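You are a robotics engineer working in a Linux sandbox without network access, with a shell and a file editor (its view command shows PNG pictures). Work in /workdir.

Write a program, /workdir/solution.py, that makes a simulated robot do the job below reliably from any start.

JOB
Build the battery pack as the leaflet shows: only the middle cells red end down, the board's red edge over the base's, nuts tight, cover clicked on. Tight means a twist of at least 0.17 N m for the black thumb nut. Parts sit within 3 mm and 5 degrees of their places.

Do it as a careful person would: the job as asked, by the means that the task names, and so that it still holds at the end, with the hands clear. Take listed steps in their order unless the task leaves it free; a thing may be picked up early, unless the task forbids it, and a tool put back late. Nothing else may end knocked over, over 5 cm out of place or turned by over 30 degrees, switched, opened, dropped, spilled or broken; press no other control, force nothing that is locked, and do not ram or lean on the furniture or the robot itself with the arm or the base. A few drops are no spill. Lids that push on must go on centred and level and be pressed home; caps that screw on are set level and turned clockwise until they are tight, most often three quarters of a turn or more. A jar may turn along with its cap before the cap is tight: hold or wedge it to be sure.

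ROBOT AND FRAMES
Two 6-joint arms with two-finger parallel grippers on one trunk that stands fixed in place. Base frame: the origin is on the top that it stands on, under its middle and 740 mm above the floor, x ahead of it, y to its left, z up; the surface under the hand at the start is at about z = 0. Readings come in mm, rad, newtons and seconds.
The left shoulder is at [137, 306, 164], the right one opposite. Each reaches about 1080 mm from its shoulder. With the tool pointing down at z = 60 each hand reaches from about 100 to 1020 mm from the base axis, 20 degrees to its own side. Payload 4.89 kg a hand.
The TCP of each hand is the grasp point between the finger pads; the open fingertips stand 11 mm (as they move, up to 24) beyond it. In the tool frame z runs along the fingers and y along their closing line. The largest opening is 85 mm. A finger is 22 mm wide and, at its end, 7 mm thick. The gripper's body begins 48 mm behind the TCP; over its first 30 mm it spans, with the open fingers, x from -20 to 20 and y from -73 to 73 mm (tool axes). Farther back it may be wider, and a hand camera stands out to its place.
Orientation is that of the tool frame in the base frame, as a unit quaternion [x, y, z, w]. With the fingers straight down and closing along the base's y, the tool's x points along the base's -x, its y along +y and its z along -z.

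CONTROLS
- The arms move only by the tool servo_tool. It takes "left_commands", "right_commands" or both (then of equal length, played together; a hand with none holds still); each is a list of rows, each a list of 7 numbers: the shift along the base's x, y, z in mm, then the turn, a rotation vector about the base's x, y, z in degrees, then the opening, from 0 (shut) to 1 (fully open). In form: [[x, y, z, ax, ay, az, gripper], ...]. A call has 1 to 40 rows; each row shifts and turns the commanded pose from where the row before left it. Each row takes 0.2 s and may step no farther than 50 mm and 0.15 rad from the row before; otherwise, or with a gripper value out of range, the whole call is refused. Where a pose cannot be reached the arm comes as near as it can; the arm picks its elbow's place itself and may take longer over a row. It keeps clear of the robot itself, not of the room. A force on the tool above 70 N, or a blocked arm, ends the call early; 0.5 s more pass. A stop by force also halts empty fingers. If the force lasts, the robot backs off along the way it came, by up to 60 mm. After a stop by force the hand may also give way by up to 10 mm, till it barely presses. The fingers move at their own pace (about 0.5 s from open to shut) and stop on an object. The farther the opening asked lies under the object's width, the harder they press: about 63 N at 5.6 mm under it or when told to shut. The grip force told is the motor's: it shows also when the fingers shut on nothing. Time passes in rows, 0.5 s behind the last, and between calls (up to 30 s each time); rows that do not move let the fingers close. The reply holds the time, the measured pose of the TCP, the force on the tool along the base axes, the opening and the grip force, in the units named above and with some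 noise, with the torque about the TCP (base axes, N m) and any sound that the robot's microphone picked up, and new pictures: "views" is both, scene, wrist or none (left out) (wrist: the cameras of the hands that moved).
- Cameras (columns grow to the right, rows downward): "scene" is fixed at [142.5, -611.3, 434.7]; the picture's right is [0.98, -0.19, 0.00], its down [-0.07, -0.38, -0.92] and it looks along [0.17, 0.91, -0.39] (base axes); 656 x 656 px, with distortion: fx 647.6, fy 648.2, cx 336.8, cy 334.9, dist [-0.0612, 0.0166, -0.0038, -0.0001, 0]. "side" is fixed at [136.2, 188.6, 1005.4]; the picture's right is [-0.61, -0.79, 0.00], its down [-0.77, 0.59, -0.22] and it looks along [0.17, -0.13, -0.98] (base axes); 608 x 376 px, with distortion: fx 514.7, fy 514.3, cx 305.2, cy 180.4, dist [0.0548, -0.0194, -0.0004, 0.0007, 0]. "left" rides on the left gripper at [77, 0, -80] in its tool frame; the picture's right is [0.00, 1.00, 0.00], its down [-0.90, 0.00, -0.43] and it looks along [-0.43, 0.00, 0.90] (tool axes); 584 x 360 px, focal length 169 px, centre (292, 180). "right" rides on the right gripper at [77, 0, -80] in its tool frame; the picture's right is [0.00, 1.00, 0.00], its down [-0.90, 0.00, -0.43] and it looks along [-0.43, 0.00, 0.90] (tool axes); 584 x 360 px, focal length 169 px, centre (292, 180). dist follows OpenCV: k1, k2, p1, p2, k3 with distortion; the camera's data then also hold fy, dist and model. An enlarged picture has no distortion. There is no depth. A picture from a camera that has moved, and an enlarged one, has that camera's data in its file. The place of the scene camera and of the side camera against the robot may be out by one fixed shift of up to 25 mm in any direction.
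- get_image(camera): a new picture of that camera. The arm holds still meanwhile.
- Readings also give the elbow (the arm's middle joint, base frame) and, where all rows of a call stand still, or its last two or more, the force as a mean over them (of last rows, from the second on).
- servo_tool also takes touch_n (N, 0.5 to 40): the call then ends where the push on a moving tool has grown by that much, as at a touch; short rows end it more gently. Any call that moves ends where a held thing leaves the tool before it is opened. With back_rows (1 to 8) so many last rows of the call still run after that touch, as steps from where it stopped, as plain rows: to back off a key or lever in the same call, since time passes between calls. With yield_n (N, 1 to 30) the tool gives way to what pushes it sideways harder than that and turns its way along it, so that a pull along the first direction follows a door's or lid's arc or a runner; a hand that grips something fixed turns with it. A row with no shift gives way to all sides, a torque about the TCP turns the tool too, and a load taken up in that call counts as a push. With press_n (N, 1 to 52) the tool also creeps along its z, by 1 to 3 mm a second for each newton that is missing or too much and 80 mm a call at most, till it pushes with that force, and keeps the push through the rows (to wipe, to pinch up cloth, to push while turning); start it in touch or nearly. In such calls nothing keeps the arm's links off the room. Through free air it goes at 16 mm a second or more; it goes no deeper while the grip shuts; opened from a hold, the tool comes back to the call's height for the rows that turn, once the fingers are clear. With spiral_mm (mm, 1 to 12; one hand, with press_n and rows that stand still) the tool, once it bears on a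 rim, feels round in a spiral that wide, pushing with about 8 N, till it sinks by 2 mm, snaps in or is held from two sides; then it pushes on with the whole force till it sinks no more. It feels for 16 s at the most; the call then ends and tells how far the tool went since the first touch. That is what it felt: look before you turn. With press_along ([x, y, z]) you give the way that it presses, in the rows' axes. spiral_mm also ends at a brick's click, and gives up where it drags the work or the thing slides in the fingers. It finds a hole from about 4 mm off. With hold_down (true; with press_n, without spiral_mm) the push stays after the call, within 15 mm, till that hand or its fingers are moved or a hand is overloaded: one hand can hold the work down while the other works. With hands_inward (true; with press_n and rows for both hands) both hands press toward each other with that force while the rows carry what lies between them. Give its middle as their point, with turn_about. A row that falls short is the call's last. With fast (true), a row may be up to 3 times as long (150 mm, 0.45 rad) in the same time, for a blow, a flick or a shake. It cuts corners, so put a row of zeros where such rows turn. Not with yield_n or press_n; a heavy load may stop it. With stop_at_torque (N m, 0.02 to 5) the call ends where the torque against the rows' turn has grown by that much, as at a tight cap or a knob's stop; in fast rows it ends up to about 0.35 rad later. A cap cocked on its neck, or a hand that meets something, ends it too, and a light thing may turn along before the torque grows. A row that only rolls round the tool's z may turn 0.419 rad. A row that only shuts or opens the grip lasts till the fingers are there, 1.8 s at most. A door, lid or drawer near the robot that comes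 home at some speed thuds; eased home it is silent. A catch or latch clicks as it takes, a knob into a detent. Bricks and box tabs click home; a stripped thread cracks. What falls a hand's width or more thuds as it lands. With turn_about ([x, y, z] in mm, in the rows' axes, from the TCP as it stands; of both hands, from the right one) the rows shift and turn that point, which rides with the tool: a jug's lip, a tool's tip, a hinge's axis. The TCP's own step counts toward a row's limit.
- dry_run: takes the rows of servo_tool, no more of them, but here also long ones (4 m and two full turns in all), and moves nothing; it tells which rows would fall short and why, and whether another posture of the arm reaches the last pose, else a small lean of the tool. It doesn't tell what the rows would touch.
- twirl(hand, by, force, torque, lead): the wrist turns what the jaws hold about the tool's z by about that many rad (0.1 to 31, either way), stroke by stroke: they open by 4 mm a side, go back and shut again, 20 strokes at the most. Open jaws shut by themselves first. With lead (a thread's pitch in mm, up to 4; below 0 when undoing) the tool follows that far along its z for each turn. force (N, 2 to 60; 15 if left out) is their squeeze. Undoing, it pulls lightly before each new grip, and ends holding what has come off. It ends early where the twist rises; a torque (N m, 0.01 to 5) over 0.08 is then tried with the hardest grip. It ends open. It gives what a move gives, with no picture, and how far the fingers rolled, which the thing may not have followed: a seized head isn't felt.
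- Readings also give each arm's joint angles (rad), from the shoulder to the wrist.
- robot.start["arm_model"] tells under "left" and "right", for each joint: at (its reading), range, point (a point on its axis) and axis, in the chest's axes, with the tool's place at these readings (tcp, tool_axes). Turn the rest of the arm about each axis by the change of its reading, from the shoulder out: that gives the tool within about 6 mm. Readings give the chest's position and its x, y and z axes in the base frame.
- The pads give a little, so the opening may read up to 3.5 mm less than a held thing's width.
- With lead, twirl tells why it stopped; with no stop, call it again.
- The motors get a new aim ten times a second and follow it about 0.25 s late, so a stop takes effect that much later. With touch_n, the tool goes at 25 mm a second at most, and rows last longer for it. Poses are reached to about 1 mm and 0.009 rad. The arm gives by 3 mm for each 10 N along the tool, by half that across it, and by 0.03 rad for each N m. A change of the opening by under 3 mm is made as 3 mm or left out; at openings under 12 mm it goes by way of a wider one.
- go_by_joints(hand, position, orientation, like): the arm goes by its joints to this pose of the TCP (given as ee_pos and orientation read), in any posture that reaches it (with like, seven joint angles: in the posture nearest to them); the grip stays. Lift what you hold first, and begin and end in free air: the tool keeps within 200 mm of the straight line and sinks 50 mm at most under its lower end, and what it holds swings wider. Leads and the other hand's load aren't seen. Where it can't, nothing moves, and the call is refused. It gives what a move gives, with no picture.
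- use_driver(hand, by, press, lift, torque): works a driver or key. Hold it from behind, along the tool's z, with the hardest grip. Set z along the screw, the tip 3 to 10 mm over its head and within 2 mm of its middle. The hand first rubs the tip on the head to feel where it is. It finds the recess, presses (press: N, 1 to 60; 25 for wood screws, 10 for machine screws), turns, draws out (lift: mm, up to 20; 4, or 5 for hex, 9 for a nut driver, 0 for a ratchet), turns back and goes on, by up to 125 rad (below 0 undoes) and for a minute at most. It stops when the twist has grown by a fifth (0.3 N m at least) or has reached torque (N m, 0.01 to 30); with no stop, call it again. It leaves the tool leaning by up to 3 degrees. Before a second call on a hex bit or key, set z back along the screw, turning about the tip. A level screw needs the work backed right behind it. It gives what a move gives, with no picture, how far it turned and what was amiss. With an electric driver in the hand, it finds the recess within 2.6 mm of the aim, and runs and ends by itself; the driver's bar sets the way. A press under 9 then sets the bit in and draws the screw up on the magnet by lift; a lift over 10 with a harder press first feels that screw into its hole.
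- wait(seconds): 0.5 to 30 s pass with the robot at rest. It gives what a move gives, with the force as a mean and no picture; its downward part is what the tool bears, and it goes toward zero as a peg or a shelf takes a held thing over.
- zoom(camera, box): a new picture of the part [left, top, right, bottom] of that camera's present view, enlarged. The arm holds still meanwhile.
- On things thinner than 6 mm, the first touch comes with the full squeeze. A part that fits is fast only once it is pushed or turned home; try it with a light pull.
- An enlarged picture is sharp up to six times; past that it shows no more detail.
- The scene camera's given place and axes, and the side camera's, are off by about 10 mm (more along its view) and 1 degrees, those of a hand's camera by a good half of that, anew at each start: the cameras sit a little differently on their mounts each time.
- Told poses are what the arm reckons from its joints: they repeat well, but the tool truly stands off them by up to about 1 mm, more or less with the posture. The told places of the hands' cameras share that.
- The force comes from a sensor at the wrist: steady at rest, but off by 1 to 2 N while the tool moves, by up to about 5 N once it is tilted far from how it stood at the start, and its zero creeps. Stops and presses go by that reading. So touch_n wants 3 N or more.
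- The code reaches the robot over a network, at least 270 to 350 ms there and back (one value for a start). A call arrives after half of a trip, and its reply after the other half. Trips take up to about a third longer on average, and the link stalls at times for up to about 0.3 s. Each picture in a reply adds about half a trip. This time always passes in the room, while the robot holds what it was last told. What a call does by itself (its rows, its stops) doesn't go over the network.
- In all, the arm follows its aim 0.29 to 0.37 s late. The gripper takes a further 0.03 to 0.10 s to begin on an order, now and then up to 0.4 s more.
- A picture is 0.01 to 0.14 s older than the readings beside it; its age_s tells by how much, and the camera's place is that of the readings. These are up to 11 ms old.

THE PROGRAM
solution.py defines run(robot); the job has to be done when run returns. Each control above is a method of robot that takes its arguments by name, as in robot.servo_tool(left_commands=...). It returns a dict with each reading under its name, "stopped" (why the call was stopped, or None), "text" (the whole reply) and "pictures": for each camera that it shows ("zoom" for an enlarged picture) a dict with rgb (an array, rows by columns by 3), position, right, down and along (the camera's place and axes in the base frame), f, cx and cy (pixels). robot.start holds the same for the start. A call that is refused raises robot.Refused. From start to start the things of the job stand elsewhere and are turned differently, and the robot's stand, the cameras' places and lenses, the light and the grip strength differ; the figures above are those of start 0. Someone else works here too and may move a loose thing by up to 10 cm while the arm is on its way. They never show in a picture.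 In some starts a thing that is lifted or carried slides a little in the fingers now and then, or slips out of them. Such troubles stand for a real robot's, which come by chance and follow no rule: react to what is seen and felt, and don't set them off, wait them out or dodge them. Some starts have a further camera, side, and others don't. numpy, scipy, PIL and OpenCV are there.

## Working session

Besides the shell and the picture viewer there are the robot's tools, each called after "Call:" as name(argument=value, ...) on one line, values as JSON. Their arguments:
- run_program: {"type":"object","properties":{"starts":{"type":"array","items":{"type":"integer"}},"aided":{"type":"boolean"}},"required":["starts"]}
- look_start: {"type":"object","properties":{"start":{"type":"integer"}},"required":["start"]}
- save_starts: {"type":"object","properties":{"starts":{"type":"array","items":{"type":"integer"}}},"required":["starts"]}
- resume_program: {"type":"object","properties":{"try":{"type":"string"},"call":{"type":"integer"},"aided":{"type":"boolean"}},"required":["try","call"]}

Start 0 reads:
time_s: 0.0
left_ee_pos: [414.0, 497.5, 339.6]
left_orientation: [0.0, 1.0, 0.0, 0.0]
left_wrist_force: [0.0, 0.0, 0.0]
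left_moment: [0.0, 0.0, 0.0]
left_grip_width: 85.2
left_grasp_force: 0.0
left_joint angles: [-0.593, -0.372, 0.0, 1.888, 1.515, 1.571, -0.593]
left_elbow: [-64.0, 327.9, 559.8]
right_ee_pos: [474.8, -10.7, 285.4]
right_orientation: [0.0, 1.0, 0.0, 0.0]
right_wrist_force: [0.0, 0.0, 0.0]
right_moment: [0.0, 0.0, 0.0]
right_grip_width: 85.2
right_grasp_force: 0.0
right_joint angles: [0.546, 0.187, 0.0, 1.524, 1.71, 1.571, 0.546]
right_elbow: [124.1, -373.0, 582.0]
chest position: [0.1, -0.0, 164.0]
chest axes: [[1.0, 0.0, 0.0], [0.0, 1.0, 0.0], [0.0, 0.0, 1.0]]
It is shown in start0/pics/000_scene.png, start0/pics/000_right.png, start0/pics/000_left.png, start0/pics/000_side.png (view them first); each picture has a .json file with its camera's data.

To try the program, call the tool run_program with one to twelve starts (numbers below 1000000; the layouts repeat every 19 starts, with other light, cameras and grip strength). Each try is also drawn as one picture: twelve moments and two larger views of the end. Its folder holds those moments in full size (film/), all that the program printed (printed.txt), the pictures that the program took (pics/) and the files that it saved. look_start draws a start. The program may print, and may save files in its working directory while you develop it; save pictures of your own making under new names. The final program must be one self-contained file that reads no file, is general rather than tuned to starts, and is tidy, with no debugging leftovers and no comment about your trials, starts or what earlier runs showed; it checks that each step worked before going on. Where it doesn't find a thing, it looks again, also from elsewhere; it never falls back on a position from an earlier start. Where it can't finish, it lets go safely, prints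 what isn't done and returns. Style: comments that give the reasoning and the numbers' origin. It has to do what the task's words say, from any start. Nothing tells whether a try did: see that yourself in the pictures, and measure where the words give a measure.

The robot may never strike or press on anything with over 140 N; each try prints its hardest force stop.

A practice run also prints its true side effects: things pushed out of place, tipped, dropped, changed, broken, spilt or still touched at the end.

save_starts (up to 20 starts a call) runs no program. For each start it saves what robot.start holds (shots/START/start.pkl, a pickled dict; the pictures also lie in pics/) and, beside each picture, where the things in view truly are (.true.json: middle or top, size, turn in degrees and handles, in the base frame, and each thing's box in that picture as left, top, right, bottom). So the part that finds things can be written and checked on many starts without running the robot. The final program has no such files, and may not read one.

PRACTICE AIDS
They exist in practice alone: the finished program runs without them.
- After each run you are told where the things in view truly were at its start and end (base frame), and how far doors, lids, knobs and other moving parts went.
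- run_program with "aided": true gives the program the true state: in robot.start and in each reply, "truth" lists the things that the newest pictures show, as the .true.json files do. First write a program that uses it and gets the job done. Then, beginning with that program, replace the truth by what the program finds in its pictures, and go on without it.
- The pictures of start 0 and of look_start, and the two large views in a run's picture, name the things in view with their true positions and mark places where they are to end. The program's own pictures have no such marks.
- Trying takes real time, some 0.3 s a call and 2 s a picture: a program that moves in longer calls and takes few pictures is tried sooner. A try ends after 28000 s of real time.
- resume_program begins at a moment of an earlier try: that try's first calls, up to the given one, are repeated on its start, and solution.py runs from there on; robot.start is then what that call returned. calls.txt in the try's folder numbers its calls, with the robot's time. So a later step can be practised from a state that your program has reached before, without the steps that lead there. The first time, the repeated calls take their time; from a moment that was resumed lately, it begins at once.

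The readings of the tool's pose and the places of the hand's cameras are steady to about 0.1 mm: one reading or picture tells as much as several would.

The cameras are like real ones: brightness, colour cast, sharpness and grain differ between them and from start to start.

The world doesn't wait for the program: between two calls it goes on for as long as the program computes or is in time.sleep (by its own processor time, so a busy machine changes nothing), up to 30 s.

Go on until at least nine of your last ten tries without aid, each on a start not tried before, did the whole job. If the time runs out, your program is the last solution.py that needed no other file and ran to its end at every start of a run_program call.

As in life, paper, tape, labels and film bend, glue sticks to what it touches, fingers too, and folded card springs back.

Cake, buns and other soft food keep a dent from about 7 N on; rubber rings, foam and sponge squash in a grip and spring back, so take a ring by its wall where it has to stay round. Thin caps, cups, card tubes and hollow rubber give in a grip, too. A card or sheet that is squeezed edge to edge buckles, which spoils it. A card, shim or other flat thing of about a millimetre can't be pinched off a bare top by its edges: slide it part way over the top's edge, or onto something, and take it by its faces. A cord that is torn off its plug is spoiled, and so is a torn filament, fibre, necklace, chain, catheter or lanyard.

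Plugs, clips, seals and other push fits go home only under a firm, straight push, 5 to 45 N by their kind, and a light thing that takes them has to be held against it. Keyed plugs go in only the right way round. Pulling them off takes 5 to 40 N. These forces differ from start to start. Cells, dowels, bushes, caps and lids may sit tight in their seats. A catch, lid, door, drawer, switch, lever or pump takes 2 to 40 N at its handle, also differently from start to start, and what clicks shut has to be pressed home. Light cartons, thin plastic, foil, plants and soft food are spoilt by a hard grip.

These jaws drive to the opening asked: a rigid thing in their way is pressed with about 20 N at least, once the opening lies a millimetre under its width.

```bash
cd /workdir; ls -laR . | head -50; cat start0/pics/*.json | head -150
```

```text
.:
total 16
drwxr-xr-x  4 agent agent 4096 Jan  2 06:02 .
drwxr-xr-x 22 root  root  4096 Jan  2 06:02 ..
drwxr-xr-x  2 agent agent 4096 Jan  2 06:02 pics
drwxr-xr-x  3 agent agent 4096 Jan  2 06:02 start0

./pics:
total 8
drwxr-xr-x 2 agent agent 4096 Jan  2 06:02 .
drwxr-xr-x 4 agent agent 4096 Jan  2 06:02 ..

./start0:
total 12
drwxr-xr-x 3 agent agent 4096 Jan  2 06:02 .
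drwxr-xr-x 4 agent agent 4096 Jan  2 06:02 ..
drwxr-xr-x 2 agent agent 4096 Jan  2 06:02 pics

./start0/pics:
total 1752
drwxr-xr-x 2 agent agent   4096 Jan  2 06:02 .
drwxr-xr-x 3 agent agent   4096 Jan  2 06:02 ..
-rw-r--r-- 1 agent agent    192 Jan  1  1970 000_left.json
-rw-r--r-- 1 agent agent 371079 Jan  1  1970 000_left.png
-rw-r--r-- 1 agent agent    192 Jan  1  1970 000_right.json
-rw-r--r-- 1 agent agent 329643 Jan  1  1970 000_right.png
-rw-r--r-- 1 agent agent    275 Jan  1  1970 000_scene.json
-rw-r--r-- 1 agent agent 686217 Jan  1  1970 000_scene.png
-rw-r--r-- 1 agent agent    274 Jan  1  1970 000_side.json
-rw-r--r-- 1 agent agent 373845 Jan  1  1970 000_side.png
{"position": [336.7, 497.2, 421.2], "right": [-0.0005, 1.0, 0.0001], "down": [0.9026, 0.0004, 0.4305], "along": [0.4305, 0.0003, -0.9026], "f": 169.4, "cx": 292.0, "cy": 180.0, "age_s": 0.051}{"position": [397.6, -11.2, 365.2], "right": [0.0002, 1.0, 0.0005], "down": [0.9025, -0.0004, 0.4308], "along": [0.4308, 0.0003, -0.9025], "f": 169.4, "cx": 292.0, "cy": 180.0, "age_s": 0.041}{"position": [142.5, -611.3, 434.7], "right": [0.9824, -0.187, 0.0], "down": [-0.0723, -0.3799, -0.9222], "along": [0.1725, 0.9059, -0.3867], "f": 647.6, "cx": 336.8, "cy": 334.9, "fy": 648.2, "dist": [-0.0612, 0.0166, -0.0038, -0.0001, 0], "model": "radial", "age_s": 0.047}{"position": [136.2, 188.6, 1005.4], "right": [-0.6092, -0.793, 0.0], "down": [-0.7741, 0.5947, -0.217], "along": [0.1721, -0.1322, -0.9762], "f": 514.7, "cx": 305.2, "cy": 180.4, "fy": 514.3, "dist": [0.0548, -0.0194, -0.0004, 0.0007, 0], "model": "radial", "age_s": 0.043}
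```

View /workdir/start0/pics/000_scene.png

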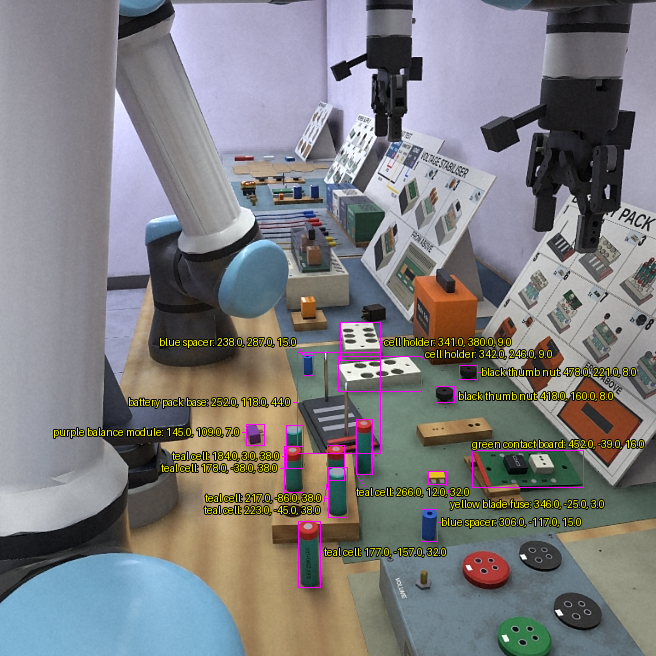

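View /workdir/start0/pics/000_right.png

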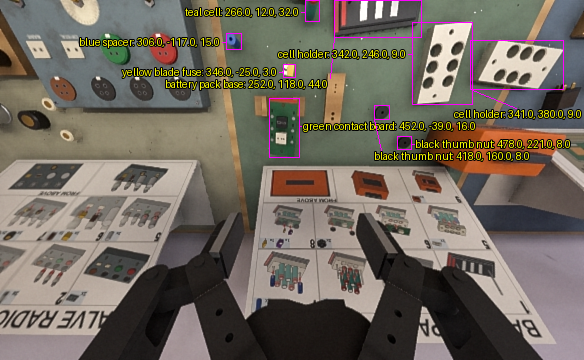

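View /workdir/start0/pics/000_left.png

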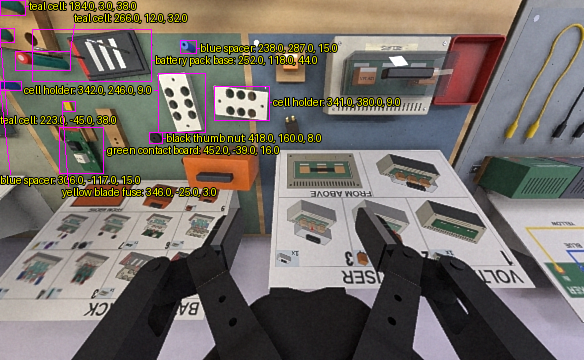

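View /workdir/start0/pics/000_side.png

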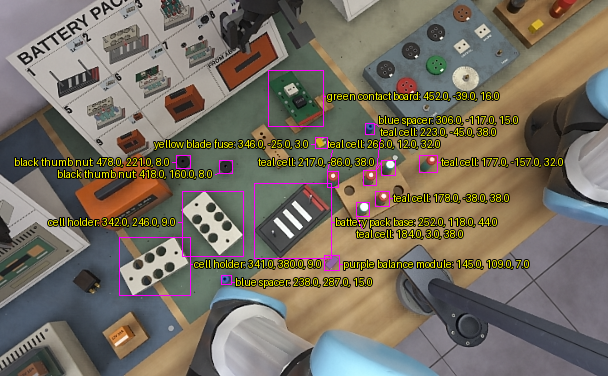

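Call:
save_starts(starts=[0,1,2,3,4,5,6,7,8,9,10,11,12,13,14,15,16,17,18])

```text
shots/0: start.pkl, pics/000_scene.true.json, pics/000_right.true.json, pics/000_left.true.json, pics/000_side.true.json
shots/1: start.pkl, pics/000_scene.true.json, pics/000_right.true.json, pics/000_left.true.json, pics/000_side.true.json
shots/2: start.pkl, pics/000_scene.true.json, pics/000_right.true.json, pics/000_left.true.json, pics/000_side.true.json
shots/3: start.pkl, pics/000_scene.true.json, pics/000_right.true.json, pics/000_left.true.json, pics/000_side.true.json
shots/4: start.pkl, pics/000_scene.true.json, pics/000_right.true.json, pics/000_left.true.json, pics/000_side.true.json
shots/5: start.pkl, pics/000_scene.true.json, pics/000_right.true.json, pics/000_left.true.json, pics/000_side.true.json
shots/6: start.pkl, pics/000_scene.true.json, pics/000_right.true.json, pics/000_left.true.json, pics/000_side.true.json
shots/7: start.pkl, pics/000_scene.true.json, pics/000_right.true.json, pics/000_left.true.json, pics/000_side.true.json
shots/8: start.pkl, pics/000_scene.true.json, pics/000_right.true.json, pics/000_left.true.json, pics/000_side.true.json
shots/9: start.pkl, pics/000_scene.true.json, pics/000_right.true.json, pics/000_left.true.json, pics/000_side.true.json
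shots/10: start.pkl, pics/000_scene.true.json, pics/000_right.true.json, pics/000_left.true.json, pics/000_side.true.json
shots/11: start.pkl, pics/000_scene.true.json, pics/000_right.true.json, pics/000_left.true.json, pics/000_side.true.json
shots/12: start.pkl, pics/000_scene.true.json, pics/000_right.true.json, pics/000_left.true.json, pics/000_side.true.json
shots/13: start.pkl, pics/000_scene.true.json, pics/000_right.true.json, pics/000_left.true.json, pics/000_side.true.json
shots/14: start.pkl, pics/000_scene.true.json, pics/000_right.true.json, pics/000_left.true.json, pics/000_side.true.json
shots/15: start.pkl, pics/000_scene.true.json, pics/000_right.true.json, pics/000_left.true.json, pics/000_side.true.json
shots/16: start.pkl, pics/000_scene.true.json, pics/000_right.true.json, pics/000_left.true.json, pics/000_side.true.json
shots/17: start.pkl, pics/000_scene.true.json, pics/000_right.true.json, pics/000_left.true.json, pics/000_side.true.json
shots/18: start.pkl, pics/000_scene.true.json, pics/000_right.true.json, pics/000_left.true.json, pics/000_side.true.json
```

```bash
cd /workdir; ls -R shots | head -40; nproc; free -g; python3 -c "import cv2,scipy,numpy;print(cv2.__version__,scipy.__version__,numpy.__version__)"; pip list 2>/dev/null
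```

```text
shots:
0
1
10
11
12
13
14
15
16
17
18
2
3
4
5
6
7
8
9

shots/0:
pics
start.pkl

shots/0/pics:
000_left.json
000_left.png
000_left.true.json
000_right.json
000_right.png
000_right.true.json
000_scene.json
000_scene.png
000_scene.true.json
000_side.json
000_side.png
000_side.true.json

shots/1:
2
               total        used        free      shared  buff/cache   available
Mem:               3           0           3           0           0           3
Swap:              0           0           0
4.12.0 1.16.1 2.3.5
```

```bash
cd /workdir; cat shots/0/pics/000_side.true.json; echo; python3 -c "
import pickle
d=pickle.load(open('shots/0/start.pkl','rb'))
for k,v in d.items():
    if k=='pictures':
        for c,p in v.items(): print(c,{a:(b.shape if hasattr(b,'shape') and b.ndim>1 else b) for a,b in p.items()})
    else: print(k,repr(v))
"
```

```text
{"time_s": 0.0, "things": [{"name": "battery pack base", "centre": [252.0, 118.0, 44.0], "size": [138.0, 76.0, 89.0], "yaw": -84.0, "tilt": 0, "foot_top_z": [0.0, 89.0], "box": [254, 183, 331, 258]}, {"name": "cell holder", "centre": [342.0, 246.0, 9.0], "size": [116.0, 58.0, 18.0], "yaw": -176.0, "tilt": 0, "foot_top_z": [0.0, 18.0], "box": [182, 191, 243, 256]}, {"name": "cell holder", "centre": [341.0, 380.0, 9.0], "size": [116.0, 58.0, 18.0], "yaw": 83.0, "tilt": 0, "foot_top_z": [0.0, 18.0], "box": [119, 237, 190, 295]}, {"name": "teal cell", "centre": [178.0, -38.0, 38.0], "size": [18.0, 18.0, 65.0], "yaw": 82.0, "tilt": 0, "foot_top_z": [6.0, 71.0], "box": [375, 191, 389, 206]}, {"name": "teal cell", "centre": [184.0, 3.0, 38.0], "size": [18.0, 18.0, 65.0], "yaw": 152.0, "tilt": 180, "foot_top_z": [6.0, 71.0], "box": [356, 202, 369, 216]}, {"name": "teal cell", "centre": [177.0, -157.0, 32.0], "size":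 [18.0, 18.0, 65.0], "yaw": -12.0, "tilt": 0, "foot_top_z": [0.0, 65.0], "box": [419, 155, 437, 172]}, {"name": "teal cell", "centre": [266.0, 12.0, 32.0], "size": [18.0, 18.0, 65.0], "yaw": -156.0, "tilt": 0, "foot_top_z": [0.0, 65.0], "box": [327, 171, 338, 187]}, {"name": "teal cell", "centre": [217.0, -86.0, 38.0], "size": [18.0, 18.0, 65.0], "yaw": 2.0, "tilt": 180, "foot_top_z": [6.0, 71.0], "box": [381, 160, 395, 175]}, {"name": "teal cell", "centre": [223.0, -45.0, 38.0], "size": [18.0, 18.0, 65.0], "yaw": 72.0, "tilt": 0, "foot_top_z": [6.0, 71.0], "box": [363, 170, 376, 185]}, {"name": "blue spacer", "centre": [238.0, 287.0, 15.0], "size": [15.0, 15.0, 29.0], "yaw": 85.0, "tilt": 0, "foot_top_z": [0.0, 29.0], "box": [221, 275, 231, 284]}, {"name": "blue spacer", "centre": [306.0, -117.0, 15.0], "size": [15.0, 15.0, 29.0], "yaw": 15.0, "tilt": 0, "foot_top_z": [0.0, 29.0], "box": [365, 123, 374, 134]}, {"name": "green contact board", "centre": [452.0, -39.0, 16.0], "size": [116.0, 58.0, 13.0], "yaw": 176.0, "tilt": 10, "foot_top_z": [0.0, 31.0], "box": [268, 70, 323, 126]}, {"name": "black thumb nut", "centre": [418.0, 160.0, 8.0], "size": [25.0, 25.0, 16.0], "yaw": 79.0, "tilt": 0, "foot_top_z": [0.0, 16.0], "box": [219, 160, 232, 173]}, {"name": "black thumb nut", "centre": [478.0, 221.0, 8.0], "size": [25.0, 25.0, 16.0], "yaw": -55.0, "tilt": 0, "foot_top_z": [0.0, 16.0], "box": [176, 155, 190, 168]}, {"name": "yellow blade fuse", "centre": [346.0, -25.0, 3.0], "size": [6.0, 19.0, 20.0], "yaw": -99.0, "tilt": 90, "foot_top_z": [0.0, 6.0], "box": [315, 137, 327, 148]}, {"name": "purple balance module", "centre": [145.0, 109.0, 7.0], "size": [14.0, 26.0, 21.0], "yaw": 10.0, "tilt": 90, "foot_top_z": [0.0, 14.0], "box": [324, 255, 339, 270]}]}
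stopped None
text 'time_s: 0.0\nleft_ee_pos: [414.0, 497.5, 339.6]\nleft_orientation: [0.0, 1.0, 0.0, 0.0]\nleft_wrist_force: [0.0, 0.0, 0.0]\nleft_moment: [0.0, 0.0, 0.0]\nleft_grip_width: 85.2\nleft_grasp_force: 0.0\nleft_joint angles: [-0.593, -0.372, 0.0, 1.888, 1.515, 1.571, -0.593]\nleft_elbow: [-64.0, 327.9, 559.8]\nright_ee_pos: [474.8, -10.7, 285.4]\nright_orientation: [0.0, 1.0, 0.0, 0.0]\nright_wrist_force: [0.0, 0.0, 0.0]\nright_moment: [0.0, 0.0, 0.0]\nright_grip_width: 85.2\nright_grasp_force: 0.0\nright_joint angles: [0.546, 0.187, 0.0, 1.524, 1.71, 1.571, 0.546]\nright_elbow: [124.1, -373.0, 582.0]\nchest position: [0.1, -0.0, 164.0]\nchest axes: [[1.0, 0.0, 0.0], [0.0, 1.0, 0.0], [0.0, 0.0, 1.0]]'
time_s 0.0
left_ee_pos [414.0, 497.5, 339.6]
left_orientation [0.0, 1.0, 0.0, 0.0]
left_wrist_force [0.0, 0.0, 0.0]
left_moment [0.0, 0.0, 0.0]
left_grip_width 85.2
left_grasp_force 0.0
left_joint angles [-0.593, -0.372, 0.0, 1.888, 1.515, 1.571, -0.593]
left_elbow [-64.0, 327.9, 559.8]
right_ee_pos [474.8, -10.7, 285.4]
right_orientation [0.0, 1.0, 0.0, 0.0]
right_wrist_force [0.0, 0.0, 0.0]
right_moment [0.0, 0.0, 0.0]
right_grip_width 85.2
right_grasp_force 0.0
right_joint angles [0.546, 0.187, 0.0, 1.524, 1.71, 1.571, 0.546]
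right_elbow [124.1, -373.0, 582.0]
chest position [0.1, -0.0, 164.0]
chest axes [[1.0, 0.0, 0.0], [0.0, 1.0, 0.0], [0.0, 0.0, 1.0]]
scene {'position': array([ 142.5, -611.3,  434.7]), 'right': array([ 0.9824, -0.187 ,  0.    ]), 'down': array([-0.0723, -0.3799, -0.9222]), 'along': array([ 0.1725,  0.9059, -0.3867]), 'f': 647.6, 'cx': 336.8, 'cy': 334.9, 'fy': 648.2, 'dist': array([-0.0612,  0.0166, -0.0038, -0.0001,  0.    ]), 'model': 'radial', 'age_s': 0.047, 'rgb': (656, 656, 3)}
right {'position': array([397.6, -11.2, 365.2]), 'right': array([2.e-04, 1.e+00, 5.e-04]), 'down': array([ 9.025e-01, -4.000e-04,  4.308e-01]), 'along': array([ 4.308e-01,  3.000e-04, -9.025e-01]), 'f': 169.4, 'cx': 292.0, 'cy': 180.0, 'age_s': 0.041, 'rgb': (360, 584, 3)}
left {'position': array([336.7, 497.2, 421.2]), 'right': array([-5.e-04,  1.e+00,  1.e-04]), 'down': array([9.026e-01, 4.000e-04, 4.305e-01]), 'along': array([ 4.305e-01,  3.000e-04, -9.026e-01]), 'f': 169.4, 'cx': 292.0, 'cy': 180.0, 'age_s': 0.051, 'rgb': (360, 584, 3)}
side {'position': array([ 136.2,  188.6, 1005.4]), 'right': array([-0.6092, -0.793 ,  0.    ]), 'down': array([-0.7741,  0.5947, -0.217 ]), 'along': array([ 0.1721, -0.1322, -0.9762]), 'f': 514.7, 'cx': 305.2, 'cy': 180.4, 'fy': 514.3, 'dist': array([ 0.0548, -0.0194, -0.0004,  0.0007,  0.    ]), 'model': 'radial', 'age_s': 0.043, 'rgb': (376, 608, 3)}
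arm_model {'left': {'at': [-0.59411, -0.37228, 0.0, 1.88775, 1.51564, 1.57027, -0.59394], 'range': [[-2.96706, 2.96706], [-1.65806, 1.95477], [0.0, 0.0], [0.03491, 2.86234], [-1.15192, 4.76475], [-2.96706, 2.96706], [-3.05433, 3.05433]], 'point': [[60.0, 420.0, 0.0], [137.2, 305.6, 0.0], [137.2, 305.6, 0.0], [-64.2, 327.7, 395.9], [260.1, 546.7, 417.6], [331.2, 441.5, 417.6], [414.1, 497.4, 317.6]], 'axis': [[0.0, 0.0, -1.0], [-0.5597, 0.8287, 0.0], [0.0, 0.0, 0.0], [-0.5597, 0.8287, 0.0], [0.5597, -0.8287, 0.0], [0.8287, 0.5597, 0.0002], [-0.0004, 0.0003, 1.0]], 'slides': [False, False, False, False, False, False, False], 'tcp': [414.2, 497.4, 175.6], 'tool_axes': [[-1.0, -0.0001, -0.0004], [-0.0001, 1.0, -0.0003], [0.0004, -0.0003, -1.0]]}, 'right': {'at': [0.54664, 0.18623, 0.0, 1.52367, 1.71077, 1.57115, 0.54699], 'range': [[-2.96706, 2.96706], [-1.65806, 1.95477], [0.0, 0.0], [0.03491, 2.86234], [-1.15192, 4.76475], [-2.96706, 2.96706], [-3.05433, 3.05433]], 'point': [[60.0, -420.0, 0.0], [-11.7, -302.1, 0.0], [-11.7, -302.1, 0.0], [123.6, -373.1, 417.7], [455.2, -171.3, 363.3], [389.2, -62.8, 363.3], [474.7, -10.8, 263.4]], 'axis': [[0.0, 0.0, 1.0], [-0.5198, 0.8543, 0.0], [0.0, 0.0, 0.0], [-0.5198, 0.8543, 0.0], [0.5198, -0.8543, 0.0], [-0.8543, -0.5198, -0.0008], [0.0008, 0.0002, -1.0]], 'slides': [False, False, False, False, False, False, False], 'tcp': [474.9, -10.8, 121.3], 'tool_axes': [[-1.0, 0.0003, -0.0008], [0.0003, 1.0, 0.0002], [0.0008, 0.0002, -1.0]]}}
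```

Call:
look_start(start=1)

```text
time_s: 0.0
left_ee_pos: [612.8, 446.3, 319.7]
left_orientation: [0.0, 1.0, 0.0, -0.001]
left_wrist_force: [0.0, 0.0, 0.0]
left_moment: [0.0, 0.0, 0.0]
left_grip_width: 85.3
left_grasp_force: 0.0
left_joint angles: [-0.293, 0.108, 0.0, 1.525, 1.634, 1.571, -0.293]
left_elbow: [106.0, 426.2, 587.1]
right_ee_pos: [467.3, -84.0, 369.4]
right_orientation: [0.0, 1.0, 0.0, 0.001]
right_wrist_force: [0.0, 0.0, 0.0]
right_moment: [0.0, 0.0, 0.0]
right_grip_width: 85.3
right_grasp_force: 0.1
right_joint angles: [0.433, 0.045, 0.0, 1.468, 1.513, 1.571, 0.433]
right_elbow: [73.9, -406.0, 589.2]
chest position: [0.0, 0.0, 164.1]
chest axes: [[1.0, 0.0, 0.0], [0.0, 1.0, 0.0], [0.0, 0.0, 1.0]]
pictures: runs/002_start1/pics/000_scene.png, runs/002_start1/pics/000_right.png, runs/002_start1/pics/000_left.png, runs/002_start1/pics/000_side.png
```

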